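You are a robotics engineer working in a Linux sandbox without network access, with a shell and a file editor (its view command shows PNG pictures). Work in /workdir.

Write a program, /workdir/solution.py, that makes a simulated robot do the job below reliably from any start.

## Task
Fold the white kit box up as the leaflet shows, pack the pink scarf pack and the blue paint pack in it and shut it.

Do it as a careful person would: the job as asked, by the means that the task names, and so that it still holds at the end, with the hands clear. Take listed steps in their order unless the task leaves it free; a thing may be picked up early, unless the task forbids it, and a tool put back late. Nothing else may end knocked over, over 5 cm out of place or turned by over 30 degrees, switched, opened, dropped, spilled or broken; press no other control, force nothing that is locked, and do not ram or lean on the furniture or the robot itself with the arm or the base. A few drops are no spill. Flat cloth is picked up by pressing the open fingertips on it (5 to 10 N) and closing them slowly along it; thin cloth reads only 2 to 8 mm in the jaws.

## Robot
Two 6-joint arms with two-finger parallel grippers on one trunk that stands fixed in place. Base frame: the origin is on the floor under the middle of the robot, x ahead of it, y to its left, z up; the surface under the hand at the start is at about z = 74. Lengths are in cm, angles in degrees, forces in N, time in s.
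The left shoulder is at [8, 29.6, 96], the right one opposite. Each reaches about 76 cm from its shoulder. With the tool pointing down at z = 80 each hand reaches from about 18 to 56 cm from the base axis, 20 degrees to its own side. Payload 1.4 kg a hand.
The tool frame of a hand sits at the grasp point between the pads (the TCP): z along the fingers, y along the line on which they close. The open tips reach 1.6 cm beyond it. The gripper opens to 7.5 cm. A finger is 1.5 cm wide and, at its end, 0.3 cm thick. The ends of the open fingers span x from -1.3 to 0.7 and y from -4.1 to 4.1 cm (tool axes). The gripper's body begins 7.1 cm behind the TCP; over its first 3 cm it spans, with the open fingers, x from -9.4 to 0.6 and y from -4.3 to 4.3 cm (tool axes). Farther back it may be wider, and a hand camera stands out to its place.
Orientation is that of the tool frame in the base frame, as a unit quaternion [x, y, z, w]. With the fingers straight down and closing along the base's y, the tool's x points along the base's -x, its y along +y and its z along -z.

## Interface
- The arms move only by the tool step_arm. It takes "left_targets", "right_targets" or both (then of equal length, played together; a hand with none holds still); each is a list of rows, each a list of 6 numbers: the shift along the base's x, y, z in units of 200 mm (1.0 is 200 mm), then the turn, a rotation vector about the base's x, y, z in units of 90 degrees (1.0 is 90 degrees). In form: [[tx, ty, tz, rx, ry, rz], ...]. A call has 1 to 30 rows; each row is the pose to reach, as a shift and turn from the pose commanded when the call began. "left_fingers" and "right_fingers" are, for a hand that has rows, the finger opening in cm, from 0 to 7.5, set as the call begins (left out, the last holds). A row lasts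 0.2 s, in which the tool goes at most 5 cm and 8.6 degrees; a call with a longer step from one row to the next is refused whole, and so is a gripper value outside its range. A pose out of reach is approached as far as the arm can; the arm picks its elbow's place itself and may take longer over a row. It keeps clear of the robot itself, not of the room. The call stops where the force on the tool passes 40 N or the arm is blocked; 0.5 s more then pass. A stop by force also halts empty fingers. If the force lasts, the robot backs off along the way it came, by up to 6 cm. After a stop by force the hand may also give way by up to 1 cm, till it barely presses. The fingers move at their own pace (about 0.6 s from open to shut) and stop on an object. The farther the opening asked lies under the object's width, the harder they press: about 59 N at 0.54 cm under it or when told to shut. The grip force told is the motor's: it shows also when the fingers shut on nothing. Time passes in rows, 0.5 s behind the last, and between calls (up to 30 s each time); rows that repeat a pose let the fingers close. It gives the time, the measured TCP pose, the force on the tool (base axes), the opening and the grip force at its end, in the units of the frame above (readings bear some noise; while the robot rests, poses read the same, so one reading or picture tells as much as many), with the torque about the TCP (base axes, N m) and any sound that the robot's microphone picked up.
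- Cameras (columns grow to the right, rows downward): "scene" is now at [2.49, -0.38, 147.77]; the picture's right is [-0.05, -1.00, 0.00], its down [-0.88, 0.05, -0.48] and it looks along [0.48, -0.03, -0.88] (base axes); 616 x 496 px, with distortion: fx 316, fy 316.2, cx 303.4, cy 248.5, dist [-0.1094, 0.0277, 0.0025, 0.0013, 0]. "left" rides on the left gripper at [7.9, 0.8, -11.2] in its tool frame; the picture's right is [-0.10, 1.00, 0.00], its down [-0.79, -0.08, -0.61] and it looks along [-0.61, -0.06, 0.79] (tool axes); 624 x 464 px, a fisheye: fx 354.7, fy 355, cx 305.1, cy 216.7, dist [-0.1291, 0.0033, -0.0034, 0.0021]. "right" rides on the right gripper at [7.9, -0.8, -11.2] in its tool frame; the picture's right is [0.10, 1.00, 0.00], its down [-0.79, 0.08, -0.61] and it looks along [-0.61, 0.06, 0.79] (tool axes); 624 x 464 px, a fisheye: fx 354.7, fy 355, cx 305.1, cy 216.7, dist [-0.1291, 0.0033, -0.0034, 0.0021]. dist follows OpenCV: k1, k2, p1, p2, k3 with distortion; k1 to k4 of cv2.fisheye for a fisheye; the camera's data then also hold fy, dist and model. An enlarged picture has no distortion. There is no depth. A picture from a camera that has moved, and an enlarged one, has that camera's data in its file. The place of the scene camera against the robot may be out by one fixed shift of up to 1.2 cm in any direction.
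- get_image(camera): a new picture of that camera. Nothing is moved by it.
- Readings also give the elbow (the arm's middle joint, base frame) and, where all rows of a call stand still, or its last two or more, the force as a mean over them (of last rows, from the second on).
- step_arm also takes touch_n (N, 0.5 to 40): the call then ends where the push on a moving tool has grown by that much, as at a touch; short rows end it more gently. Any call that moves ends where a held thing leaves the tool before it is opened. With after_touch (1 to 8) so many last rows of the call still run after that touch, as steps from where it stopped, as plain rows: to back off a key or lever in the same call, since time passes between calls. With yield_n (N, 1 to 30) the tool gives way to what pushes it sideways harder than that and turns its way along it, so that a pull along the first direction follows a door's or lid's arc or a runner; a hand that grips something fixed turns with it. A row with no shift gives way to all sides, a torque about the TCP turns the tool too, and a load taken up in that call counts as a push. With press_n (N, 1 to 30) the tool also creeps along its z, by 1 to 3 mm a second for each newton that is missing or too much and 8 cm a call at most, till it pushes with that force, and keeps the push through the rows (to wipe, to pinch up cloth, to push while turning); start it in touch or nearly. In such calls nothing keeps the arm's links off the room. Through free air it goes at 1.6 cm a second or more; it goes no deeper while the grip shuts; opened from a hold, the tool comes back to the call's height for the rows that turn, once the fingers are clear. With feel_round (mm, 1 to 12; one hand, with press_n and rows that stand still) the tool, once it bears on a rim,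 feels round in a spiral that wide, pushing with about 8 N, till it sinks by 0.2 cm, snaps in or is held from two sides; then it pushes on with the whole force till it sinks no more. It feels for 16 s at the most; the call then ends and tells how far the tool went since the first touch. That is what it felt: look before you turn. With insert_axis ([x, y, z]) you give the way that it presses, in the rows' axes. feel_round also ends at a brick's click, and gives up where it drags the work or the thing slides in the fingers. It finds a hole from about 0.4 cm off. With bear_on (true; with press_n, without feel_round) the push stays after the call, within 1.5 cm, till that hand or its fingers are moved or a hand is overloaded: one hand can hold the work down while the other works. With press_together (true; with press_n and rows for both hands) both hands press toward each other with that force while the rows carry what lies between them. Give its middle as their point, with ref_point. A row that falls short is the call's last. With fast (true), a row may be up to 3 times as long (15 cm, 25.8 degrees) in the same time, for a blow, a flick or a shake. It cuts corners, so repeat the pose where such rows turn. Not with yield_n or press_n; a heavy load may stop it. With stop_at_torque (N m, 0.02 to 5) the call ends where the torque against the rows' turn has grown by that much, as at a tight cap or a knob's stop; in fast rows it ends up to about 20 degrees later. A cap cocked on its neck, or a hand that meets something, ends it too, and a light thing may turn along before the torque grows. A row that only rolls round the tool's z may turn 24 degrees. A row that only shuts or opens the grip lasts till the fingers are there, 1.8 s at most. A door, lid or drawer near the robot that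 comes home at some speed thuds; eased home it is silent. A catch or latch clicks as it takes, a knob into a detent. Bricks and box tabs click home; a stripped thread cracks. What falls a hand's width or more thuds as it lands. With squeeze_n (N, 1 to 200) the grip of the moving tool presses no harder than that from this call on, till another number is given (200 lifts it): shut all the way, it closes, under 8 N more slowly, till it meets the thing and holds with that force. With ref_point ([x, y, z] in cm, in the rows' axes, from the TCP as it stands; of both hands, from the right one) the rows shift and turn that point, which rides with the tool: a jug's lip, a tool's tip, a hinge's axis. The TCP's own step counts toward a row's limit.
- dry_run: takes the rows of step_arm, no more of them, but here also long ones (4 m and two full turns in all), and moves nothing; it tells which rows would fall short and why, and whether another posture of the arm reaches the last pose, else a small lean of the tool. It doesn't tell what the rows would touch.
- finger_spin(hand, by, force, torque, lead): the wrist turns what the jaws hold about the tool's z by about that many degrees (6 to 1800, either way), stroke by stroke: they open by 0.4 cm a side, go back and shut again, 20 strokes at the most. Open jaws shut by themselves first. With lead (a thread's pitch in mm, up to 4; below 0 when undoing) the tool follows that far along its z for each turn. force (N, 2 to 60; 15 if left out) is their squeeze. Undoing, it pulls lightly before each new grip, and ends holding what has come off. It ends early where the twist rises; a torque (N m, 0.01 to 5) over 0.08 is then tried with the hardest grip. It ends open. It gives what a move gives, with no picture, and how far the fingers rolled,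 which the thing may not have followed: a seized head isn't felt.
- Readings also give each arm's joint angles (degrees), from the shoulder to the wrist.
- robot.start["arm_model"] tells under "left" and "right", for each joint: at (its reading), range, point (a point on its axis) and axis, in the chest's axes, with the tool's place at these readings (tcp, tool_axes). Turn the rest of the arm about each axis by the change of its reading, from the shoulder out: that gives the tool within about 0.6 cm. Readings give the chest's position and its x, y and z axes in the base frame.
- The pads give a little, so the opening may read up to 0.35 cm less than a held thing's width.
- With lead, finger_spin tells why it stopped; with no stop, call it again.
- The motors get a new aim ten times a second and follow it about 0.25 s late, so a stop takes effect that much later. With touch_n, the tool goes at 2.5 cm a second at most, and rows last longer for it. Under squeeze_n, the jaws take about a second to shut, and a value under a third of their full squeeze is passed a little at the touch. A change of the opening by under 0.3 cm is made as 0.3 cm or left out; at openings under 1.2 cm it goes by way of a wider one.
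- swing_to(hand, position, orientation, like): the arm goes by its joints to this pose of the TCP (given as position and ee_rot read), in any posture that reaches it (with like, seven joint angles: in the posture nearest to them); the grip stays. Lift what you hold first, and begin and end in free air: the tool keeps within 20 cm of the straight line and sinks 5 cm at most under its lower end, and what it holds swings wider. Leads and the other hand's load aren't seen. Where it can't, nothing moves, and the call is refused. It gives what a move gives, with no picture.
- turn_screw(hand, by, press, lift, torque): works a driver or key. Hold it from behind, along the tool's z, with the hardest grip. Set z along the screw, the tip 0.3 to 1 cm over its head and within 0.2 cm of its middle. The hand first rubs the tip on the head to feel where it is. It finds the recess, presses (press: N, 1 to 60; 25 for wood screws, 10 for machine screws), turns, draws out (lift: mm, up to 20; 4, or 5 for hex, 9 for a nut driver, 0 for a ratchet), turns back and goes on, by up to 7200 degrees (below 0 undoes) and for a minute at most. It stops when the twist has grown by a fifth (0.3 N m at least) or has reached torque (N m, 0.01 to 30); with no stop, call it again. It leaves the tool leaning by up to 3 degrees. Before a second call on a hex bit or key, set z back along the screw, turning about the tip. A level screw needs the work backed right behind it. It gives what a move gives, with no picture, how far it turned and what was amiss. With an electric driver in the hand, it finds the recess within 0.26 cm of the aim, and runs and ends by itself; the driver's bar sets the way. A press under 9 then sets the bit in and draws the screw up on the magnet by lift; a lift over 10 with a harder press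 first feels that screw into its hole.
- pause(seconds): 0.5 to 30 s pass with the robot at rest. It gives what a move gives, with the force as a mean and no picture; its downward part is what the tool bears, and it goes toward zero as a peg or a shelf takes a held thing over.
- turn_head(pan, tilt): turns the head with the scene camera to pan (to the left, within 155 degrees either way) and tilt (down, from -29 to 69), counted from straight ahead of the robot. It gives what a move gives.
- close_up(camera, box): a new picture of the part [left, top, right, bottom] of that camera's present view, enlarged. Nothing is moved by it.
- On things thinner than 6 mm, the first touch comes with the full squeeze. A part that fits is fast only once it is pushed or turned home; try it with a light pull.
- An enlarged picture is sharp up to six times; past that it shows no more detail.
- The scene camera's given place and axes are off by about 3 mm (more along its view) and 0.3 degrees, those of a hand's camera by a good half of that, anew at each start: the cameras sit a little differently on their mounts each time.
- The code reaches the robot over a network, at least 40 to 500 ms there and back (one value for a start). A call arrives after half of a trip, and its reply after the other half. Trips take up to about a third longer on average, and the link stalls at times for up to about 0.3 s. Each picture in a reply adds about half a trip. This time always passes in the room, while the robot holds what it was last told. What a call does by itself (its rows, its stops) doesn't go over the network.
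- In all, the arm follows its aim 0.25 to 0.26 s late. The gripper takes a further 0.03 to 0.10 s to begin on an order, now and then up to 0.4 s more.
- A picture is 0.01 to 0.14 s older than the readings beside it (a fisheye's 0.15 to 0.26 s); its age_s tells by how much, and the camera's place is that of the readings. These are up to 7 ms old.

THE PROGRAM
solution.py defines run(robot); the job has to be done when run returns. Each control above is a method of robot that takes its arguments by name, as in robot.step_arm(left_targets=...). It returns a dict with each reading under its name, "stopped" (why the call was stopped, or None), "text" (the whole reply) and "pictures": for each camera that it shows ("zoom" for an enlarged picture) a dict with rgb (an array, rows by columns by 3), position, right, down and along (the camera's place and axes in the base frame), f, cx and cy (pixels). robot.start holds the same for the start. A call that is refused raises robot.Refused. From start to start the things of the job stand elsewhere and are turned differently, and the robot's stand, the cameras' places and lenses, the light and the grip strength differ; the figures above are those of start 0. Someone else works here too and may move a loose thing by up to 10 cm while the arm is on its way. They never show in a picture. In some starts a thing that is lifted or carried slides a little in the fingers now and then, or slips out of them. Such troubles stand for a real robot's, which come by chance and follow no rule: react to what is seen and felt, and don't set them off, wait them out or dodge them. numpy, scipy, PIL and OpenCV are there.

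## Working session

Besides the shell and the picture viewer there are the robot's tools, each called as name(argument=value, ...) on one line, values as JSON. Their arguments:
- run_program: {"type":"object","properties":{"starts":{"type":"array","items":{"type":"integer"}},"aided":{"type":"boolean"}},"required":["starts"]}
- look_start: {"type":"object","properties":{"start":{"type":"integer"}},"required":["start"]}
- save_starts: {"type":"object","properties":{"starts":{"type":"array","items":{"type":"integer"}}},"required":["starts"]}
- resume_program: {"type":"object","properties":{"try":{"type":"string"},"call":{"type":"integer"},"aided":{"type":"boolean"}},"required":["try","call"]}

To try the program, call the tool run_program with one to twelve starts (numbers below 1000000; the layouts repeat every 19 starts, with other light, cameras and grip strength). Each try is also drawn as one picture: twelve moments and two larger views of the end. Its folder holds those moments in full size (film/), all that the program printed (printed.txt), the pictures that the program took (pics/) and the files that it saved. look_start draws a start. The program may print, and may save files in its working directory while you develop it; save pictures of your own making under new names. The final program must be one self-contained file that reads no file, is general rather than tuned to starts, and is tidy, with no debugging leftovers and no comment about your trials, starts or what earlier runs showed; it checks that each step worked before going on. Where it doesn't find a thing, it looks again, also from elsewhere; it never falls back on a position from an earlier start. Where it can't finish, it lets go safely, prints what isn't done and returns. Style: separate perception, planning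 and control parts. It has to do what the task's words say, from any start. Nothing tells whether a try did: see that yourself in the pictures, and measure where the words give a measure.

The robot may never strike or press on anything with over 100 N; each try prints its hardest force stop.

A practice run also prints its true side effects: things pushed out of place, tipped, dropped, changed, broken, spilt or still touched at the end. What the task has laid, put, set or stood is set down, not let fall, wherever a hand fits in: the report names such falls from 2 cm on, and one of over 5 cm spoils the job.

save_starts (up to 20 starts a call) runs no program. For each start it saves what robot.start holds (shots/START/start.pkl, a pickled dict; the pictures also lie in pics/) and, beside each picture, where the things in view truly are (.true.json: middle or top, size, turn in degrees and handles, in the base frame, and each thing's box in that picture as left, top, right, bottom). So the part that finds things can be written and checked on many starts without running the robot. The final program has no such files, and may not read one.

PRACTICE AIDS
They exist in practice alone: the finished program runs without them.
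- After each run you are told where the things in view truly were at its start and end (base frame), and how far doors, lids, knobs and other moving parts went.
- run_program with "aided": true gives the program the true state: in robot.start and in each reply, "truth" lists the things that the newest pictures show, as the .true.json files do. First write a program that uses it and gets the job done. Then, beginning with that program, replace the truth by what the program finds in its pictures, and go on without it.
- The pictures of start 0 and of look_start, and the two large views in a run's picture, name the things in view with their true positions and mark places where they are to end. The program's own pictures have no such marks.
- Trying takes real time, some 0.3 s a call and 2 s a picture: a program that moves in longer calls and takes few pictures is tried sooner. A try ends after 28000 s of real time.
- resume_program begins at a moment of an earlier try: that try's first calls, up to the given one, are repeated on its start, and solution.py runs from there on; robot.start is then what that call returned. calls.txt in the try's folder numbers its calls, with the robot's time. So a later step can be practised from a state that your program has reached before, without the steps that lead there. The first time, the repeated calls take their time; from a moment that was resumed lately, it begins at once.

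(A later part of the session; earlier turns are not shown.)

run_program(starts=[44,64,49,50,38,39,40,41], aided=true)

```text
start 44: the program ran to its end; ended at 1391 s after 777 calls; force stops 0; side effects: none; picture: runs/103_start44/film.png
truly, at the start (base frame, cm): white kit box middle [32.1, -19.9, 74.1], turned 111.0 degrees; pink scarf pack middle [49.9, 10.9, 75.0], turned 33.0 degrees; white kit box inside top [31.9, -20.0, 74.3], turned 111.0 degrees; blue paint pack middle [59.4, 4.5, 74.9], turned 163.0 degrees; white kit box left side middle [36.1, -30.4, 74.1], turned to -0.0 degrees (shut 90.0, open 0.0); white kit box back wall middle [22.0, -23.7, 74.1], turned to -0.0 degrees (shut 90.0, open 0.0); white kit box left back ear middle [26.1, -34.2, 74.1], turned to 0.0 degrees (shut 90.0, open 0.0); white kit box front wall middle [42.1, -16.1, 74.1], turned to -0.0 degrees (shut 90.0, open 0.0); white kit box right side middle [28.1, -9.4, 74.1], turned to 0.0 degrees (shut 90.0, open 0.0); white kit box left front ear middle [46.1, -26.6, 74.1], turned to -0.0 degrees (shut 90.0, open 0.0); white kit box wall top middle [44.8, -15.1, 74.1], turned to -0.0 degrees (shut 90.0, open 0.0); white kit box right back ear middle [18.1, -13.3, 74.1], turned to 0.0 degrees (shut 90.0, open 0.0); white kit box inner wall middle [47.5, -14.1, 74.1], turned to -0.0 degrees (shut 90.0, open 0.0); white kit box lid middle [12.5, -27.4, 74.1], turned to -0.0 degrees (shut 90.0, open 0.0); white kit box right front ear middle [38.1, -5.6, 74.1], turned to -0.0 degrees (shut 90.0, open 0.0); white kit box left lid wing middle [15.8, -37.0, 74.1], turned to 0.0 degrees (shut 90.0, open 0.0)
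truly, at the end (base frame, cm): white kit box middle [46.6, -5.8, 74.1], turned 155.0 degrees; white kit box inside top [46.6, -6.0, 74.3], turned 155.0 degrees; blue paint pack middle [49.9, -7.9, 75.2], turned -116.0 degrees; kit box leaflet middle [46.7, -49.0, 87.3], turned -144.0 degrees; white kit box back wall middle [43.2, -13.3, 76.7], turned to 87.7 degrees (shut 90.0, open 0.0); white kit box right back ear middle [38.1, -10.5, 76.7], turned to 89.5 degrees (shut 90.0, open 0.0); white kit box lid middle [46.3, -6.5, 79.0], turned to 94.4 degrees (shut 90.0, open 0.0); white kit box right lid wing middle [39.1, -2.8, 77.0], turned to 92.5 degrees (shut 90.0, open 0.0); white kit box right side middle [38.8, -2.2, 76.7], turned to 90.1 degrees (shut 90.0, open 0.0); white kit box left lid wing middle [53.8, -9.6, 77.0], turned to 92.7 degrees (shut 90.0, open 0.0); white kit box left side middle [54.5, -9.5, 76.7], turned to 89.7 degrees (shut 90.0, open 0.0)
truly, parts that move: white kit box left side turns from 90 (shut) to 0 (open) degrees: -0 at the start, -0 to 138.7 on the way, 89.7 at the end; white kit box back wall turns from 90 (shut) to 0 (open) degrees: -0 at the start, -0.9 to 90.5 on the way, 87.7 at the end; white kit box left back ear turns from 90 (shut) to 0 (open) degrees: 0 at the start, -10 to 145.5 on the way, 89.5 at the end; white kit box front wall turns from 90 (shut) to 0 (open) degrees: -0 at the start, -19.8 to 90.6 on the way, 89.4 at the end; white kit box right side turns from 90 (shut) to 0 (open) degrees: 0 at the start, 0 to 147.2 on the way, 90.1 at the end; white kit box left front ear turns from 90 (shut) to 0 (open) degrees: -0 at the start, -10 to 148.2 on the way, 89.6 at the end; white kit box wall top turns from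 90 (shut) to 0 (open) degrees: -0 at the start, -0.3 to 98.4 on the way, 90.1 at the end; white kit box right back ear turns from 90 (shut) to 0 (open) degrees: 0 at the start, -29.4 to 148.5 on the way, 89.5 at the end
22 c0 to=(46.0 -6.0 62.5) grip=(0.0 8.6 2.9) w=3.5 
[728] 925s    =: at (46.4 -5.9 61.9) err (-0.5 -0.5 -0.1)
[729] 926s > raise the lid right e11 c5 flip=1 pitch=10 v=0 | {'flip': 1, 'pitch': 10, 'v': 4} e30 c9
[747] 957s    =: at (46.2 -6.0 61.6) err (-0.6 -0.4 -0.4) BW=17/19
[748] 958s > shut the lid right e28 c0 flip=1 pitch=0 v=0 | {'flip': 1, 'pitch': 10, 'v': 4} e30 c9
   [764] STOP stopped in row 4 (left hand): the held thing left the tool; the comman
[777] 999s    =: at (46.0 -6.3 65.5) err (-0.6 -0.5 0.5) BW=86/88 L=93/94 F=82/85 LBE=87/90
   PRINT The box is folded, packed and shut.

start 64: the program ran to its end; ended at 1595 s after 766 calls; force stops 0; side effects: none; picture: runs/103_start64/film.png
truly, at the start (base frame, cm): white kit box middle [36.0, -9.8, 74.1], turned 112.0 degrees; pink scarf pack middle [51.8, 14.3, 75.0], turned 13.0 degrees; white kit box inside top [35.9, -9.9, 74.3], turned 112.0 degrees; blue paint pack middle [72.9, 7.3, 74.9], turned -24.0 degrees; white kit box left side middle [40.3, -20.2, 74.1], turned to -0.0 degrees (shut 90.0, open 0.0); white kit box left back ear middle [30.4, -24.2, 74.1], turned to 0.0 degrees (shut 90.0, open 0.0); white kit box back wall middle [26.1, -13.9, 74.1], turned to -0.0 degrees (shut 90.0, open 0.0); white kit box left front ear middle [50.2, -16.2, 74.1], turned to -0.0 degrees (shut 90.0, open 0.0); white kit box front wall middle [46.0, -5.8, 74.1], turned to -0.0 degrees (shut 90.0, open 0.0); kit box leaflet middle [60.0, -30.3, 87.3],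 turned -129.0 degrees; white kit box left lid wing middle [20.2, -27.3, 74.1], turned to 0.0 degrees (shut 90.0, open 0.0); white kit box wall top middle [48.6, -4.7, 74.1], turned to -0.0 degrees (shut 90.0, open 0.0); white kit box lid middle [16.6, -17.7, 74.1], turned to 0.0 degrees (shut 90.0, open 0.0); white kit box right side middle [31.8, 0.6, 74.1], turned to 0.0 degrees (shut 90.0, open 0.0); white kit box inner wall middle [51.3, -3.6, 74.1], turned to -0.0 degrees (shut 90.0, open 0.0); white kit box right back ear middle [21.9, -3.5, 74.1], turned to 0.0 degrees (shut 90.0, open 0.0)
truly, at the end (base frame, cm): white kit box middle [40.0, -13.0, 74.1], turned 161.0 degrees; blue paint pack middle [44.1, -14.3, 75.2], turned -108.0 degrees; white kit box back wall middle [37.3, -20.8, 76.7], turned to 87.6 degrees (shut 90.0, open 0.0); white kit box right back ear middle [32.0, -18.5, 76.7], turned to 89.4 degrees (shut 90.0, open 0.0); white kit box left back ear middle [42.9, -22.3, 76.7], turned to 89.5 degrees (shut 90.0, open 0.0); white kit box lid middle [39.8, -13.7, 79.1], turned to 93.8 degrees (shut 90.0, open 0.0); white kit box right lid wing middle [32.2, -10.7, 77.1], turned to 91.9 degrees (shut 90.0, open 0.0); white kit box right side middle [31.8, -10.1, 76.7], turned to 89.7 degrees (shut 90.0, open 0.0); kit box leaflet middle [60.0, -30.3, 87.3], turned -129.0 degrees; white kit box left lid wing middle [47.6, -16.1, 77.1], turned to 89.4 degrees (shut 90.0, open 0.0); white kit box left side middle [48.2, -15.8, 76.7], turned to 90.8 degrees (shut 90.0, open 0.0); white kit box wall top middle [42.6, -5.6, 79.3], turned to 86.3 degrees (shut 90.0, open 0.0); white kit box lid flap middle [42.3, -6.4, 76.8], turned to 86.0 degrees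 (shut 90.0, open 0.0); white kit box inner wall middle [42.5, -5.9, 76.8], turned to 92.9 degrees (shut 90.0, open 0.0); white kit box right front ear middle [37.2, -3.7, 76.7], turned to 89.6 degrees (shut 90.0, open 0.0); white kit box front wall middle [42.7, -5.3, 76.7], turned to 89.5 degrees (shut 90.0, open 0.0)
truly, parts that move: white kit box left side turns from 90 (shut) to 0 (open) degrees: -0 at the start, -0 to 142.6 on the way, 90.8 at the end; white kit box left back ear turns from 90 (shut) to 0 (open) degrees: 0 at the start, -17.9 to 147.5 on the way, 89.5 at the end; white kit box back wall turns from 90 (shut) to 0 (open) degrees: -0 at the start, -11.2 to 90.5 on the way, 87.6 at the end; white kit box left front ear turns from 90 (shut) to 0 (open) degrees: -0 at the start, -17.9 to 149.9 on the way, 89.6 at the end; white kit box front wall turns from 90 (shut) to 0 (open) degrees: -0 at the start, -0.5 to 90.6 on the way, 89.5 at the end; white kit box left lid wing turns from 90 (shut) to 0 (open) degrees: 0 at the start, 0 to 150.2 on the way, 89.4 at the end; white kit box wall top turns from 90 (shut) to 0 (open) degrees: -0 at the start, -0.1 to 98.4 on the way, 86.3 at the end; white kit box lid turns from 90 (shut) to 0 (open) degrees: 0 at the start, -2.5 to 94 on the way, 93.8 at the end
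t (48.1 -6.3 36.3) err (0.1 0.7 0.3) LW=92/90
[710] 937s > slide the box right e30 c3 to=(40.0 -12.0 66.3) grip=(0.0 8.7 2.9) w=3.5 
[720] 950s    =: at (40.2 -11.8 66.6) err (0.2 0.8 -0.4)
[721] 951s > raise the lid right e12 c0 flip=1 pitch=0 v=0 | {'flip': 1, 'pitch': 10, 'v': 4} e26 c9
[739] 983s    =: at (40.2 -12.1 66.6) err (0.3 0.8 -0.4) BW=13/19 L=7/-1 LW=89/90
[740] 985s > shut the lid right e26 c0 flip=1 pitch=0 v=0 | {'flip': 1, 'pitch': 10, 'v': 4} e25 c9
[766] 1029s    =: at (40.2 -12.1 70.9) err (0.2 0.9 -0.1) BW=87/88 L=91/94 F=88/86
   PRINT The box is folded, packed and shut.

start 49: the program ran to its end; ended at 1379 s after 819 calls; force stops 1, the hardest at 40 N; side effects: none; picture: runs/103_start49/film.png
truly, at the start (base frame, cm): white kit box middle [34.6, -14.5, 74.1], turned 130.0 degrees; pink scarf pack middle [57.3, 13.0, 75.0], turned 72.0 degrees; white kit box inside top [34.4, -14.7, 74.3], turned 130.0 degrees; blue paint pack middle [62.9, -2.5, 74.9], turned -33.0 degrees; white kit box back wall middle [26.3, -21.4, 74.1], turned to -0.0 degrees (shut 90.0, open 0.0); kit box leaflet middle [45.9, -38.6, 87.3], turned -142.0 degrees; white kit box left back ear middle [33.5, -30.0, 74.1], turned to 0.0 degrees (shut 90.0, open 0.0); white kit box left side middle [41.7, -23.2, 74.1], turned to 0.0 degrees (shut 90.0, open 0.0); white kit box lid middle [18.5, -27.9, 74.1], turned to 0.0 degrees (shut 90.0, open 0.0); white kit box left lid wing middle [24.7, -35.9, 74.1], turned to 0.0 degrees (shut 90.0, open 0.0); white kit box right back ear middle [19.2, -12.8, 74.1], turned to 0.0 degrees (shut 90.0, open 0.0); white kit box right side middle [27.4, -5.9, 74.1], turned to 0.0 degrees (shut 90.0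, open 0.0); white kit box front wall middle [42.8, -7.7, 74.1], turned to -0.0 degrees (shut 90.0, open 0.0); white kit box left front ear middle [50.0, -16.3, 74.1], turned to -0.0 degrees (shut 90.0, open 0.0); white kit box right lid wing middle [11.7, -20.3, 74.1], turned to 0.0 degrees (shut 90.0, open 0.0); white kit box wall top middle [45.0, -5.8, 74.1], turned to -0.0 degrees (shut 90.0, open 0.0)
truly, at the end (base frame, cm): white kit box middle [44.8, 1.1, 74.1], turned 153.0 degrees; pink scarf pack middle [47.5, -1.2, 75.3], turned -116.0 degrees; white kit box inside top [44.7, 0.9, 74.3], turned 153.0 degrees; blue paint pack middle [41.2, 2.7, 75.2], turned -114.0 degrees; kit box leaflet middle [45.9, -38.6, 87.3], turned -142.0 degrees; white kit box right front ear middle [43.2, 10.7, 76.7], turned to 89.6 degrees (shut 90.0, open 0.0); white kit box right side middle [37.0, 5.0, 76.7], turned to 89.7 degrees (shut 90.0, open 0.0); white kit box wall top middle [48.3, 8.1, 79.3], turned to 83.7 degrees (shut 90.0, open 0.0); white kit box right lid wing middle [37.3, 4.4, 76.9], turned to 91.3 degrees (shut 90.0, open 0.0); white kit box back wall middle [41.0, -6.3, 76.7], turned to 87.7 degrees (shut 90.0, open 0.0); white kit box left back ear middle [46.4, -8.5, 76.7], turned to 89.5 degrees (shut 90.0, open 0.0); white kit box front wall middle [48.5, 8.4, 76.7], turned to 89.5 degrees (shut 90.0, open 0.0); white kit box inner wall middle [48.2, 7.7, 76.8], turned to 95.4 degrees (shut 90.0, open 0.0); white kit box lid flap middle [47.9, 7.3, 76.5], turned to 85.0 degrees (shut 90.0, open 0.0); white kit box right back ear middle [36.0, -3.3, 76.7], turned to 89.5 degrees (shut 90.0, open 0.0); white kit box lid middle [44.5, 0.4, 78.9],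 turned to 94.7 degrees (shut 90.0, open 0.0)
truly, parts that move: white kit box back wall turns from 90 (shut) to 0 (open) degrees: -0 at the start, -10.3 to 90.5 on the way, 87.7 at the end; white kit box left back ear turns from 90 (shut) to 0 (open) degrees: 0 at the start, -19.1 to 147 on the way, 89.5 at the end; white kit box left side turns from 90 (shut) to 0 (open) degrees: 0 at the start, 0 to 143.1 on the way, 90.2 at the end; white kit box lid turns from 90 (shut) to 0 (open) degrees: 0 at the start, -1.7 to 94.7 on the way, 94.7 at the end; white kit box left lid wing turns from 90 (shut) to 0 (open) degrees: 0 at the start, 0 to 152 on the way, 89.9 at the end; white kit box right back ear turns from 90 (shut) to 0 (open) degrees: 0 at the start, -24.7 to 149.4 on the way, 89.5 at the end; white kit box right side turns from 90 (shut) to 0 (open) degrees: 0 at the start, 0 to 145.1 on the way, 89.7 at the end; white kit box front wall turns from 90 (shut) to 0 (open) degrees: -0 at the start, -11.6 to 90.6 on the way, 89.5 at the end
3.9) grip=(0.0 8.7 2.9) w=3.5 
[770] 936s    =: at (44.6 2.0 63.6) err (-0.6 0.4 -0.4) WT=72/85
[771] 937s > raise the lid right e13 c10 flip=1 pitch=20 v=0 | {'flip': 1, 'pitch': 0, 'v': 4} e19 c2
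[789] 968s    =: at (44.4 1.7 63.4) err (-0.6 0.4 0.4) WT=72/84 BW=18/19
[790] 970s > shut the lid right e30 c2 flip=1 pitch=0 v=3 | {'flip': 1, 'pitch': 10, 'v': 0} e24 c7
   [806] STOP stopped in row 4 (left hand): the held thing left the tool; the comman
[819] 1012s    =: at (44.2 1.4 63.4) err (-0.6 0.3 0.4) WT=72/84 BW=98/88 L=79/95 F=76/85 RBE=86/90
   PRINT The box is folded, packed and shut.

start 50: the program ran to its end; ended at 1029 s after 566 calls; force stops 1, the hardest at 40 N; side effects: none; picture: runs/103_start50/film.png
truly, at the start (base frame, cm): white kit box middle [34.9, -14.7, 74.1], turned 145.0 degrees; pink scarf pack middle [44.5, 11.6, 75.0], turned -174.0 degrees; white kit box inside top [34.8, -14.8, 74.3], turned 145.0 degrees; blue paint pack middle [68.9, 2.8, 74.9], turned -53.0 degrees; white kit box back wall middle [28.7, -23.4, 74.1], turned to -0.0 degrees (shut 90.0, open 0.0); white kit box right back ear middle [19.6, -16.9, 74.1], turned to 0.0 degrees (shut 90.0, open 0.0); white kit box right side middle [25.8, -8.2, 74.1], turned to 0.0 degrees (shut 90.0, open 0.0); white kit box left back ear middle [37.9, -29.8, 74.1], turned to 0.0 degrees (shut 90.0, open 0.0); white kit box lid middle [22.8, -31.7, 74.1], turned to 0.0 degrees (shut 90.0, open 0.0); white kit box left side middle [44.1, -21.1, 74.1], turned to 0.0 degrees (shut 90.0, open 0.0); white kit box front wall middle [41.1, -5.9, 74.1], turned to -0.0 degrees (shut 90.0, open 0.0); white kit box right lid wing middle [14.3, -26.1, 74.1], turned to 0.0 degrees (shut 90.0, open 0.0); white kit box right front ear middle [32.0, 0.6, 74.1], turned to -0.0 degrees (shut 90.0, open 0.0); white kit box wall top middle [42.8, -3.5, 74.1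], turned to -0.0 degrees (shut 90.0, open 0.0); white kit box left lid wing middle [30.9, -37.9, 74.1], turned to 0.0 degrees (shut 90.0, open 0.0); white kit box left front ear middle [50.3, -12.3, 74.1], turned to -0.0 degrees (shut 90.0, open 0.0)
truly, at the end (base frame, cm): white kit box middle [28.3, -18.5, 74.1], turned 162.0 degrees; pink scarf pack middle [44.5, 11.6, 75.0], turned -174.0 degrees; white kit box inside top [28.2, -18.7, 74.3], turned 162.0 degrees; blue paint pack middle [68.9, 2.8, 74.9], turned -53.0 degrees; white kit box left back ear middle [31.4, -27.9, 76.8], turned to 87.2 degrees (shut 90.0, open 0.0); white kit box left lid wing middle [31.5, -41.8, 74.2], turned to 0.2 degrees (shut 90.0, open 0.0); white kit box lid middle [21.9, -38.5, 74.2], turned to -0.0 degrees (shut 90.0, open 0.0); white kit box back wall middle [25.0, -28.7, 74.2], turned to 0.0 degrees (shut 90.0, open 0.0); white kit box right back ear middle [20.3, -24.3, 76.8], turned to 88.1 degrees (shut 90.0, open 0.0); white kit box lid flap middle [19.0, -47.8, 74.2], turned to 0.5 degrees (shut 90.0, open 0.0); white kit box left side middle [36.5, -21.1, 76.7], turned to 88.9 degrees (shut 90.0, open 0.0); white kit box right lid wing middle [12.2, -35.7, 74.2], turned to 0.3 degrees (shut 90.0, open 0.0); white kit box right side middle [20.0, -15.9, 76.7], turned to 88.9 degrees (shut 90.0, open 0.0); white kit box wall top middle [30.6, -11.0, 79.3], turned to 83.5 degrees (shut 90.0, open 0.0); kit box leaflet middle [58.4, -31.4, 87.3], turned -129.0 degrees; white kit box left front ear middle [36.1, -12.8, 76.8], turned to 89.6 degrees (shut 90.0, open 0.0)
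truly, parts that move: white kit box back wall turns from 90 (shut) to 0 (open) degrees: -0 at the start, -10.6 to 1.9 on the way, 0 at the end; white kit box right back ear turns from 90 (shut) to 0 (open) degrees: 0 at the start, -28 to 149 on the way, 88.1 at the end; white kit box right side turns from 90 (shut) to 0 (open) degrees: 0 at the start, 0 to 146.9 on the way, 88.9 at the end; white kit box left back ear turns from 90 (shut) to 0 (open) degrees: 0 at the start, -25 to 149.2 on the way, 87.2 at the end; white kit box lid turns from 90 (shut) to 0 (open) degrees: 0 at the start, -0.2 to 8.1 on the way, -0 at the end; white kit box left side turns from 90 (shut) to 0 (open) degrees: 0 at the start, 0 to 145.2 on the way, 88.9 at the end; white kit box front wall turns from 90 (shut) to 0 (open) degrees: -0 at the start, -6 to 90.5 on the way, 89.5 at the end; white kit box right lid wing turns from 90 (shut) to 0 (open) degrees: 0 at the start, 0 to 0.4 on the way, 0.3 at the end
(-0.3 0.7 0.4) WT=73/84
[546] 719s > pack the pink scarf pack right e9 c-1 grasp=[0, 15, 0] 
   PRINT pack the pink scarf pack: the pink scarf pack has been moved; looking again
[553] 726s    =: at (28.0 -17.8 72.4) err (-0.3 0.7 0.4) WT=73/84
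[558] 730s > pack the pink scarf pack right e13 c8 grasp=[0, 5, -2.5] 
   PRINT pack the pink scarf pack: the pink scarf pack has been moved; looking again
   PRINT Stopped: the hands could not be drawn back. Not done: pack the pink scarf pack, pack the blue paint pack, lift the flap, fold the flap up, lift the right wing, fold the right wing up, crease

start 38: the program ran to its end; ended at 1334 s after 770 calls; force stops 1, the hardest at 40 N; side effects: none; picture: runs/103_start38/film.png
truly, at the start (base frame, cm): white kit box middle [36.8, -5.7, 74.1], turned 119.0 degrees; pink scarf pack middle [50.2, 21.8, 75.0], turned -4.0 degrees; white kit box inside top [36.6, -5.8, 74.3], turned 119.0 degrees; blue paint pack middle [67.1, 11.8, 74.9], turned 146.0 degrees; white kit box right front ear middle [40.8, 9.3, 74.1], turned to -0.0 degrees (shut 90.0, open 0.0); white kit box back wall middle [27.4, -10.9, 74.1], turned to -0.0 degrees (shut 90.0, open 0.0); white kit box right side middle [31.4, 4.1, 74.1], turned to 0.0 degrees (shut 90.0, open 0.0); white kit box left back ear middle [32.9, -20.7, 74.1], turned to 0.0 degrees (shut 90.0, open 0.0); white kit box left side middle [42.2, -15.6, 74.1], turned to 0.0 degrees (shut 90.0, open 0.0); white kit box right back ear middle [22.0, -1.1, 74.1], turned to 0.0 degrees (shut 90.0, open 0.0); white kit box lid middle [18.5, -15.9, 74.1], turned to 0.0 degrees (shut 90.0, open 0.0); white kit box front wall middle [46.2, -0.5, 74.1], turned to -0.0 degrees (shut 90.0, open 0.0); white kit box wall top middle [48.7, 0.8, 74.1], turned to -0.0 degrees (shut 90.0, open 0.0); white kit box left lid wing middle [23.1, -24.9, 74.1], turned to 0.0 degrees (shut 90.0, open 0.0); white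 kit box inner wall middle [51.2, 2.2, 74.1], turned to -0.0 degrees (shut 90.0, open 0.0); white kit box left front ear middle [51.6, -10.3, 74.1], turned to -0.0 degrees (shut 90.0, open 0.0)
truly, at the end (base frame, cm): white kit box middle [45.6, 3.7, 74.1], turned 153.0 degrees; pink scarf pack middle [42.3, 4.8, 75.3], turned -116.0 degrees; white kit box inside top [45.6, 3.5, 74.3], turned 153.0 degrees; blue paint pack middle [49.1, 1.6, 75.2], turned 63.0 degrees; kit box leaflet middle [54.7, -27.9, 87.3], turned -138.0 degrees; white kit box right side middle [37.9, 7.6, 76.7], turned to 90.5 degrees (shut 90.0, open 0.0); white kit box right lid wing middle [38.2, 7.0, 77.0], turned to 91.7 degrees (shut 90.0, open 0.0); white kit box wall top middle [49.2, 10.7, 79.2], turned to 93.6 degrees (shut 90.0, open 0.0); white kit box front wall middle [49.3, 11.0, 76.7], turned to 89.5 degrees (shut 90.0, open 0.0); white kit box inner wall middle [49.0, 10.3, 76.7], turned to 85.6 degrees (shut 90.0, open 0.0); white kit box lid flap middle [48.8, 9.9, 76.7], turned to 85.7 degrees (shut 90.0, open 0.0); white kit box back wall middle [41.9, -3.7, 76.7], turned to 87.6 degrees (shut 90.0, open 0.0); white kit box left back ear middle [47.2, -5.9, 76.7], turned to 89.5 degrees (shut 90.0, open 0.0); white kit box lid middle [45.3, 3.1, 79.0], turned to 94.0 degrees (shut 90.0, open 0.0); white kit box right back ear middle [36.9, -0.7, 76.7], turned to 89.5 degrees (shut 90.0, open 0.0)
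truly, parts that move: white kit box right front ear turns from 90 (shut) to 0 (open) degrees: -0 at the start, -26.7 to 149.1 on the way, 89.6 at the end; white kit box back wall turns from 90 (shut) to 0 (open) degrees: -0 at the start, -6.4 to 90.5 on the way, 87.6 at the end; white kit box right side turns from 90 (shut) to 0 (open) degrees: 0 at the start, 0 to 145.8 on the way, 90.5 at the end; white kit box left back ear turns from 90 (shut) to 0 (open) degrees: 0 at the start, -21.1 to 146.9 on the way, 89.5 at the end; white kit box left side turns from 90 (shut) to 0 (open) degrees: 0 at the start, 0 to 143.8 on the way, 89 at the end; white kit box right back ear turns from 90 (shut) to 0 (open) degrees: 0 at the start, -26.6 to 149.2 on the way, 89.5 at the end; white kit box lid turns from 90 (shut) to 0 (open) degrees: 0 at the start, -0.7 to 94.7 on the way, 94 at the end; white kit box front wall turns from 90 (shut) to 0 (open) degrees: -0 at the start, -3.1 to 90.6 on the way, 89.5 at the end
0s    =: at (45.9 4.2 62.4) err (-0.2 -0.2 0.4) WT=73/86 IW=104/93
[722] 901s > raise the lid right e13 c10 flip=1 pitch=20 v=0 | {'flip': 1, 'pitch': 0, 'v': 4} e25 c2
[740] 935s    =: at (45.7 3.9 62.1) err (-0.2 -0.2 0.1) WT=73/85 IW=104/94 BW=19/18 F=76/71
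[741] 936s > shut the lid right e27 c2 flip=1 pitch=0 v=3 | {'flip': 1, 'pitch': 10, 'v': 2} e27 c8
   [757] STOP stopped in row 4 (left hand): the held thing left the tool; the comman
[770] 980s    =: at (45.5 3.4 63.3) err (-0.1 -0.3 0.3) WT=73/94 IW=104/86 BW=98/88 L=80/94 F=66/86 RBE=86/90
   PRINT The box is folded, packed and shut.

start 39: the program ran to its end; ended at 1325 s after 732 calls; force stops 0; side effects: none; picture: runs/103_start39/film.png
truly, at the start (base frame, cm): white kit box middle [34.0, -1.7, 74.1], turned 152.0 degrees; pink scarf pack middle [58.5, 13.2, 75.0], turned 55.0 degrees; white kit box inside top [34.0, -1.9, 74.3], turned 152.0 degrees; blue paint pack middle [66.4, -2.8, 74.9], turned -13.0 degrees; white kit box back wall middle [29.0, -11.2, 74.1], turned to -0.0 degrees (shut 90.0, open 0.0); white kit box left back ear middle [38.9, -16.4, 74.1], turned to 0.0 degrees (shut 90.0, open 0.0); white kit box lid middle [24.1, -20.1, 74.1], turned to 0.0 degrees (shut 90.0, open 0.0); white kit box left lid wing middle [32.9, -25.2, 74.1], turned to 0.0 degrees (shut 90.0, open 0.0); white kit box right back ear middle [19.1, -5.8, 74.1], turned to 0.0 degrees (shut 90.0, open 0.0); white kit box left side middle [43.9, -7.0, 74.1], turned to 0.0 degrees (shut 90.0, open 0.0); white kit box right front ear middle [29.3, 13.1, 74.1], turned to -0.0 degrees (shut 90.0, open 0.0); white kit box right lid wing middle [15.0, -15.6, 74.1], turned to 0.0 degrees (shut 90.0, open 0.0); white kit box right side middle [24.2, 3.6, 74.1], turned to 0.0 degrees (shut 90.0, open 0.0); kit box leaflet middle [51.0, -28.3, 87.3], turned -131.0 degrees; white kit box wall top middle [40.5, 10.3, 74.1], turned to -0.0 degrees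 (shut 90.0, open 0.0); white kit box front wall middle [39.1, 7.7, 74.1], turned to -0.0 degrees (shut 90.0, open 0.0)
truly, at the end (base frame, cm): white kit box middle [45.8, 4.8, 74.1], turned 151.0 degrees; white kit box inside top [45.7, 4.7, 74.3], turned 151.0 degrees; blue paint pack middle [48.8, 2.7, 75.2], turned -120.0 degrees; kit box leaflet middle [51.0, -28.3, 87.3], turned -131.0 degrees; white kit box right front ear middle [44.6, 14.5, 76.7], turned to 89.6 degrees (shut 90.0, open 0.0); white kit box right side middle [38.2, 9.0, 76.7], turned to 89.7 degrees (shut 90.0, open 0.0); white kit box right lid wing middle [38.4, 8.4, 77.0], turned to 91.3 degrees (shut 90.0, open 0.0); white kit box wall top middle [49.6, 11.7, 79.3], turned to 88.7 degrees (shut 90.0, open 0.0); white kit box front wall middle [49.7, 12.0, 76.7], turned to 89.4 degrees (shut 90.0, open 0.0); white kit box inner wall middle [49.4, 11.4, 76.8], turned to 90.5 degrees (shut 90.0, open 0.0); white kit box lid flap middle [49.2, 11.0, 76.6], turned to 85.4 degrees (shut 90.0, open 0.0); desk fan plug middle [25.3, -79.0, 88.0], turned -135.0 degrees; white kit box lid middle [45.4, 4.2, 79.0], turned to 94.3 degrees (shut 90.0, open 0.0); white kit box right back ear middle [36.9, 0.8, 76.7], turned to 89.5 degrees (shut 90.0, open 0.0); white kit box back wall middle [41.8, -2.4, 76.7], turned to 87.6 degrees (shut 90.0, open 0.0); white kit box left back ear middle [47.1, -4.8, 76.7], turned to 89.5 degrees (shut 90.0, open 0.0)
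truly, parts that move: white kit box back wall turns from 90 (shut) to 0 (open) degrees: -0 at the start, -4.1 to 90.5 on the way, 87.6 at the end; white kit box left back ear turns from 90 (shut) to 0 (open) degrees: 0 at the start, -26.4 to 146.7 on the way, 89.5 at the end; white kit box lid turns from 90 (shut) to 0 (open) degrees: 0 at the start, -0.7 to 94.6 on the way, 94.3 at the end; white kit box left lid wing turns from 90 (shut) to 0 (open) degrees: 0 at the start, 0 to 154.3 on the way, 91.3 at the end; white kit box right back ear turns from 90 (shut) to 0 (open) degrees: 0 at the start, -27.9 to 149.1 on the way, 89.5 at the end; white kit box left side turns from 90 (shut) to 0 (open) degrees: 0 at the start, 0 to 145.7 on the way, 89.7 at the end; white kit box right front ear turns from 90 (shut) to 0 (open) degrees: -0 at the start, -27.9 to 149.6 on the way, 89.6 at the end; white kit box right lid wing turns from 90 (shut) to 0 (open) degrees: 0 at the start, 0 to 154.1 on the way, 91.3 at the end
 e9 c2 flip=-1 pitch=0 at=(-20.5 -8.2) 
[683] 864s    =: at (46.2 6.0 57.6) err (0.1 0.6 -0.4) LW=94/92
[684] 865s > raise the lid right e11 c16 flip=1 pitch=30 v=-3 | {'flip': 1, 'pitch': 0, 'v': 4} e18 c2
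[702] 898s    =: at (46.0 5.8 57.6) err (0.0 0.7 -0.4) BW=17/18
[703] 900s > shut the lid right e30 c0 flip=1 pitch=0 v=0 | {'flip': 1, 'pitch': 10, 'v': 4} e15 c9
   [719] STOP stopped in row 4 (left hand): the held thing left the tool; the comman
[732] 942s    =: at (45.8 5.4 61.2) err (-0.0 0.6 0.2) BW=97/88 L=80/94 F=67/85 RBE=85/90 LBE=86/90
   PRINT The box is folded, packed and shut.

start 40: the program ran to its end; ended at 1486 s after 870 calls; force stops 0; side effects: none; picture: runs/103_start40/film.png
truly, at the start (base frame, cm): white kit box middle [30.8, -15.2, 74.1], turned 140.0 degrees; pink scarf pack middle [40.7, 10.3, 75.0], turned 8.0 degrees; white kit box inside top [30.7, -15.3, 74.3], turned 140.0 degrees; blue paint pack middle [58.4, 0.1, 74.9], turned 98.0 degrees; kit box leaflet middle [47.5, -31.2, 87.3], turned -130.0 degrees; white kit box left side middle [39.4, -22.3, 74.1], turned to -0.0 degrees (shut 90.0, open 0.0); white kit box left back ear middle [32.5, -30.5, 74.1], turned to 0.0 degrees (shut 90.0, open 0.0); white kit box back wall middle [23.9, -23.4, 74.1], turned to 0.0 degrees (shut 90.0, open 0.0); white kit box left lid wing middle [25.0, -38.0, 74.1], turned to 0.0 degrees (shut 90.0, open 0.0); white kit box left front ear middle [46.3, -14.1, 74.2], turned to -0.0 degrees (shut 90.0, open 0.0); white kit box lid middle [17.4, -31.2, 74.1], turned to 0.0 degrees (shut 90.0, open 0.0); white kit box front wall middle [37.6, -6.9, 74.1], turned to -0.0 degrees (shut 90.0, open 0.0); white kit box wall top middle [39.5, -4.7, 74.1], turned to -0.0 degrees (shut 90.0, open 0.0); white kit box right side middle [22.2, -8.0, 74.1], turned to -0.0 degrees (shut 90.0, open 0.0); white kit box right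 back ear middle [15.3, -16.2, 74.1], turned to 0.0 degrees (shut 90.0, open 0.0); white kit box inner wall middle [41.3, -2.5, 74.1], turned to 0.0 degrees (shut 90.0, open 0.0)
truly, at the end (base frame, cm): white kit box middle [38.7, 4.9, 74.1], turned 163.0 degrees; pink scarf pack middle [35.4, 5.8, 75.3], turned -108.0 degrees; blue paint pack middle [42.4, 3.4, 75.2], turned 72.0 degrees; kit box leaflet middle [48.5, -32.3, 87.3], turned -131.0 degrees; white kit box right front ear middle [35.5, 14.1, 76.7], turned to 89.6 degrees (shut 90.0, open 0.0); white kit box wall top middle [41.0, 12.4, 79.3], turned to 83.2 degrees (shut 90.0, open 0.0); white kit box front wall middle [41.1, 12.8, 76.7], turned to 89.5 degrees (shut 90.0, open 0.0); white kit box inner wall middle [40.8, 12.1, 76.8], turned to 96.0 degrees (shut 90.0, open 0.0); white kit box lid flap middle [40.7, 11.7, 76.9], turned to 86.3 degrees (shut 90.0, open 0.0); white kit box right side middle [30.4, 7.5, 76.7], turned to 89.7 degrees (shut 90.0, open 0.0); white kit box right lid wing middle [30.8, 6.9, 77.1], turned to 92.1 degrees (shut 90.0, open 0.0); white kit box lid middle [38.5, 4.3, 79.1], turned to 93.5 degrees (shut 90.0, open 0.0); white kit box back wall middle [36.3, -3.0, 76.7], turned to 87.6 degrees (shut 90.0, open 0.0); white kit box right back ear middle [30.8, -0.9, 76.7], turned to 89.4 degrees (shut 90.0, open 0.0)
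truly, parts that move: white kit box left side turns from 90 (shut) to 0 (open) degrees: -0 at the start, -0 to 139.2 on the way, 89.7 at the end; white kit box left back ear turns from 90 (shut) to 0 (open) degrees: 0 at the start, -11 to 150 on the way, 89.5 at the end; white kit box back wall turns from 90 (shut) to 0 (open) degrees: 0 at the start, -8.5 to 90.5 on the way, 87.6 at the end; white kit box left lid wing turns from 90 (shut) to 0 (open) degrees: 0 at the start, 0 to 154.1 on the way, 91.2 at the end; white kit box left front ear turns from 90 (shut) to 0 (open) degrees: -0 at the start, -11.1 to 148.2 on the way, 89.6 at the end; white kit box lid turns from 90 (shut) to 0 (open) degrees: 0 at the start, -2.1 to 94.6 on the way, 93.5 at the end; white kit box front wall turns from 90 (shut) to 0 (open) degrees: -0 at the start, -0.2 to 90.5 on the way, 89.5 at the end; white kit box wall top turns from 90 (shut) to 0 (open) degrees: -0 at the start, -0.3 to 98 on the way, 83.2 at the end
 0} e30 c0
[832] 1009s    =: at (37.9 4.2 74.4) err (-0.5 -0.5 0.4) WT=90/83 BW=17/18 L=-0/-1
[833] 1010s > shut the lid right e27 c2 flip=1 pitch=0 v=3 | {'flip': 1, 'pitch': 0, 'v': 0} e30 c0
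   [849] STOP stopped in row 5 (left hand): the held thing left the tool; the comman
[862] 1051s    =: at (37.8 4.0 73.5) err (-0.5 -0.6 0.5) WT=90/83 IW=90/96 BW=93/88 L=76/94 F=86/86 RBE=86/90
[863] 1053s > press the lid down right e30 c0 flip=1 pitch=0 v=0 
[870] 1066s    =: at (38.1 4.3 73.3) err (-0.6 -0.6 0.3) WT=90/83 BW=98/88 L=79/94 F=76/86 LBE=86/90
   PRINT The box is folded, packed and shut.

start 41: the program ran to its end; ended at 1384 s after 817 calls; force stops 0; side effects: none; picture: runs/103_start41/film.png
truly, at the start (base frame, cm): white kit box middle [37.0, -15.9, 74.1], turned 117.0 degrees; pink scarf pack middle [47.4, 8.2, 75.0], turned -151.0 degrees; white kit box inside top [36.9, -16.0, 74.3], turned 117.0 degrees; blue paint pack middle [64.7, 6.3, 74.9], turned -66.0 degrees; white kit box back wall middle [27.5, -20.8, 74.1], turned to -0.0 degrees (shut 90.0, open 0.0); white kit box left side middle [42.2, -25.9, 74.1], turned to 0.0 degrees (shut 90.0, open 0.0); white kit box left back ear middle [32.7, -30.8, 74.1], turned to 0.0 degrees (shut 90.0, open 0.0); white kit box right side middle [31.9, -6.0, 74.1], turned to 0.0 degrees (shut 90.0, open 0.0); white kit box front wall middle [46.5, -11.0, 74.1], turned to -0.0 degrees (shut 90.0, open 0.0); white kit box right back ear middle [22.4, -10.9, 74.1], turned to 0.0 degrees (shut 90.0, open 0.0); white kit box wall top middle [49.1, -9.7, 74.1], turned to -0.0 degrees (shut 90.0, open 0.0); white kit box left front ear middle [51.7, -20.9, 74.1], turned to -0.0 degrees (shut 90.0, open 0.0); white kit box lid middle [18.4, -25.5, 74.1], turned to 0.0 degrees (shut 90.0, open 0.0); white kit box right front ear middle [41.4, -1.0, 74.1], turned to -0.0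 degrees (shut 90.0, open 0.0); white kit box inner wall middle [51.6, -8.4, 74.1], turned to -0.0 degrees (shut 90.0, open 0.0); white kit box left lid wing middle [22.8, -34.7, 74.1], turned to 0.0 degrees (shut 90.0, open 0.0)
truly, at the end (base frame, cm): white kit box middle [45.0, -4.9, 74.1], turned 151.0 degrees; white kit box inside top [44.9, -5.1, 74.3], turned 151.0 degrees; blue paint pack middle [48.2, -6.8, 75.2], turned 60.0 degrees; kit box leaflet middle [46.4, -44.2, 87.3], turned -140.0 degrees; white kit box back wall middle [41.1, -12.2, 76.7], turned to 87.7 degrees (shut 90.0, open 0.0); white kit box left back ear middle [46.4, -14.6, 76.7], turned to 89.5 degrees (shut 90.0, open 0.0); white kit box right back ear middle [36.2, -9.1, 76.7], turned to 89.5 degrees (shut 90.0, open 0.0); white kit box lid middle [44.7, -5.6, 79.0], turned to 94.4 degrees (shut 90.0, open 0.0); white kit box left lid wing middle [51.9, -9.2, 77.0], turned to 92.1 degrees (shut 90.0, open 0.0); white kit box left side middle [52.6, -9.1, 76.7], turned to 89.7 degrees (shut 90.0, open 0.0); white kit box right lid wing middle [37.7, -1.5, 77.0], turned to 91.9 degrees (shut 90.0, open 0.0); white kit box right side middle [37.4, -0.8, 76.7], turned to 90.3 degrees (shut 90.0, open 0.0)
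truly, parts that move: white kit box back wall turns from 90 (shut) to 0 (open) degrees: -0 at the start, -4.5 to 90.5 on the way, 87.7 at the end; white kit box left side turns from 90 (shut) to 0 (open) degrees: 0 at the start, 0 to 144.9 on the way, 89.7 at the end; white kit box left back ear turns from 90 (shut) to 0 (open) degrees: 0 at the start, -24.2 to 147.8 on the way, 89.5 at the end; white kit box right side turns from 90 (shut) to 0 (open) degrees: 0 at the start, 0 to 144.2 on the way, 90.3 at the end; white kit box front wall turns from 90 (shut) to 0 (open) degrees: -0 at the start, -9.9 to 90.6 on the way, 89.5 at the end; white kit box right back ear turns from 90 (shut) to 0 (open) degrees: 0 at the start, -22.2 to 147.4 on the way, 89.5 at the end; white kit box wall top turns from 90 (shut) to 0 (open) degrees: -0 at the start, -0.4 to 98.5 on the way, 86.2 at the end; white kit box left front ear turns from 90 (shut) to 0 (open) degrees: -0 at the start, -24.2 to 149.4 on the way, 89.6 at the end
rr (-0.9 0.3 0.2) WT=69/89
[766] 925s > raise the lid right e13 c5 flip=1 pitch=10 v=0 | {'flip': 1, 'pitch': 10, 'v': 4} e29 c9
[784] 955s    =: at (44.2 -4.5 57.8) err (-0.9 0.3 -0.2) BW=17/19
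[785] 957s > shut the lid right e30 c0 flip=1 pitch=0 v=0 | {'flip': 1, 'pitch': 10, 'v': 4} e24 c9
   [800] STOP stopped in row 4 (left hand): the held thing left the tool; the comman
   [804] STOP stopped in row 4 (left hand): the held thing left the tool; the comman
[817] 1000s    =: at (44.1 -4.7 61.5) err (-0.9 0.2 0.5) IW=88/93 BW=98/88 L=79/94 F=76/85
   PRINT The box is folded, packed and shut.
```

```bash
cd /workdir && python3 tools/lb.py 103 | cut -c1-400
```

```text
103_start38 => @(37 -6 29) lRS8 lRS30 [100 RS^ !STOP[108] the held thing left t] cRS lLS17 lLS34 [165 LS^ !STOP[172] the held thing left t] cLS LBE cLBE [238 lwalltop17 !STOP[246] the held thing left t] RFE cRFE slide@(40 -2 51) RBE cRBE LFE cLFE slide@(44 -2 44) raisefront rollfrontover pressfront packpink    MOVED pink (50 21) (41 1) (41 0) drawbluenearer slide@(46 4 50) packblue    MOVED blue (
103_start39 => @(34 -1 62) lLS7 lLS30 LS^ cLS slide@(36 0 62) lRS8 slide@(34 -6 50) lRS29 RS^ cRS LBE cLBE lwalltop16 RFE cRFE slide@(36 6 65) RBE cRBE LFE cLFE raisefront rollfrontover pressfront drawpinknearer packpink    MOVED pink (53 17) (32 7) (32 6) drawbluenearer packblue    MOVED blue (55 11) (40 4) (39 3) lflap20 [523 flap^ !STOP[530] the held thing left t] [541 lLW6 LW=16/6] [554 lLW30 
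103_start40 => @(30 -16 50) lRS9 lRS30 RS^    MOVED leaf (40 -26) (41 -27) (48 -32) [121 cRS RBE=-0/-10] [141 drawpinkaside RBE=-1/-10] slide@(36 2 67) lLS10 [183 lLS30 LS=22/30] [196 LS^ !STOP[203] the held thing left t] [214 cLS !STOP[225] the held thing left t] LBE cLBE [271 lwalltop12 WT=20/12] [284 RFE WT=20/12] cRFE LFE [335 cLFE WT=20/12] [352 slide@(38 2 63) WT=20/12] [363 RBE WT=20/12] [3
103_start41 => @(36 -16 27) lRS7 [86 lRS !! the box has been moved] lRS28 RS^ cRS lLS7 lLS30 LS^ cLS RBE cRBE LBE cLBE lwalltop3 [294 lwalltop9 WT=17/9] RFE cRFE slide@(30 -14 55) LFE slide@(34 -18 42) [382 cLFE !STOP[387] the arm was blocked (] cLFE [414 raisefront FW=37/49 IW=20/2] rollfrontover pressfront packpink    MOVED pink (47 8) (32 -15) (32 -16) drawbluenearer packblue    MOVED blue (50 
103_start44 => @(32 -20 21) lRS10 [91 lRS !! the box has been moved] [100 lRS31 !STOP[108] the held thing left t] RS^ cRS lLS13 lLS34 LS^ cRS [218 cLS !STOP[229] the held thing left t] LBE cLBE lwalltop16 RFE cRFE slide@(38 -14 59) RBE cRBE LFE cLFE slide@(32 -16 59) raisefront rollfrontover pressfront packpink    MOVED pink (49 10) (30 -14) (30 -14) drawbluenearer packblue    MOVED blue (47 6) (3
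103_start49 => @(34 -14 40) lRS lRS9 lRS29 [117 RS^ !STOP[125] the held thing left t] cRS slide@(38 -10 32) lLS11 lLS30 LS^ cLS RBE cRBE LBE cLBE lwalltop4 lwalltop [325 lwalltop18 WT=31/18] RFE cRFE slide@(30 -8 56) [383 LFE IW=-9/-1] [400 cLFE IW=-9/-1] [419 raisefront FW=39/50 IW=15/2] rollfrontover pressfront drawpinknearer packpink    MOVED pink (53 15) (34 -10) (34 -11) drawbluenearer packbl
103_start50 => @(35 -14 55) lRS13 [86 lRS25 !STOP[94] the force on the tool] RS^ cRS lLS13 lLS32 LS^ cLS LBE cLBE lwalltop6 lwalltop19 [264 RFE !STOP[273] the held thing left t !STOP[276] the arm was blocked;] cRFE slide@(38 -14 25) RBE cRBE slide@(28 -18 73) LFE slide@(32 -16 61) [394 cLFE !STOP[399] the arm was blocked;] cLFE slide@(28 -18 72) raisefront rollfrontover pressfront [497 packpink !!
103_start64 => @(36 -9 22) lRS4 lRS lRS21 [114 RS^ !STOP[122] the held thing left t] cRS lLS5 lLS23 LS^ [194 cLS !STOP[205] the held thing left t] lwalltop [230 lwalltop !STOP[237] the arm was blocked (] lwalltop2 [258 lwalltop10 WT=23/10] RBE cRBE RFE [322 cRFE IW=-9/-1] [339 LFE WT=20/10] cLFE [377 slide@(34 -8 72) WT=20/10 IW=-10/-1] [388 LBE WT=21/10 IW=-10/-1] [405 cLBE WT=21/10 IW=-10/-1] ra
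```

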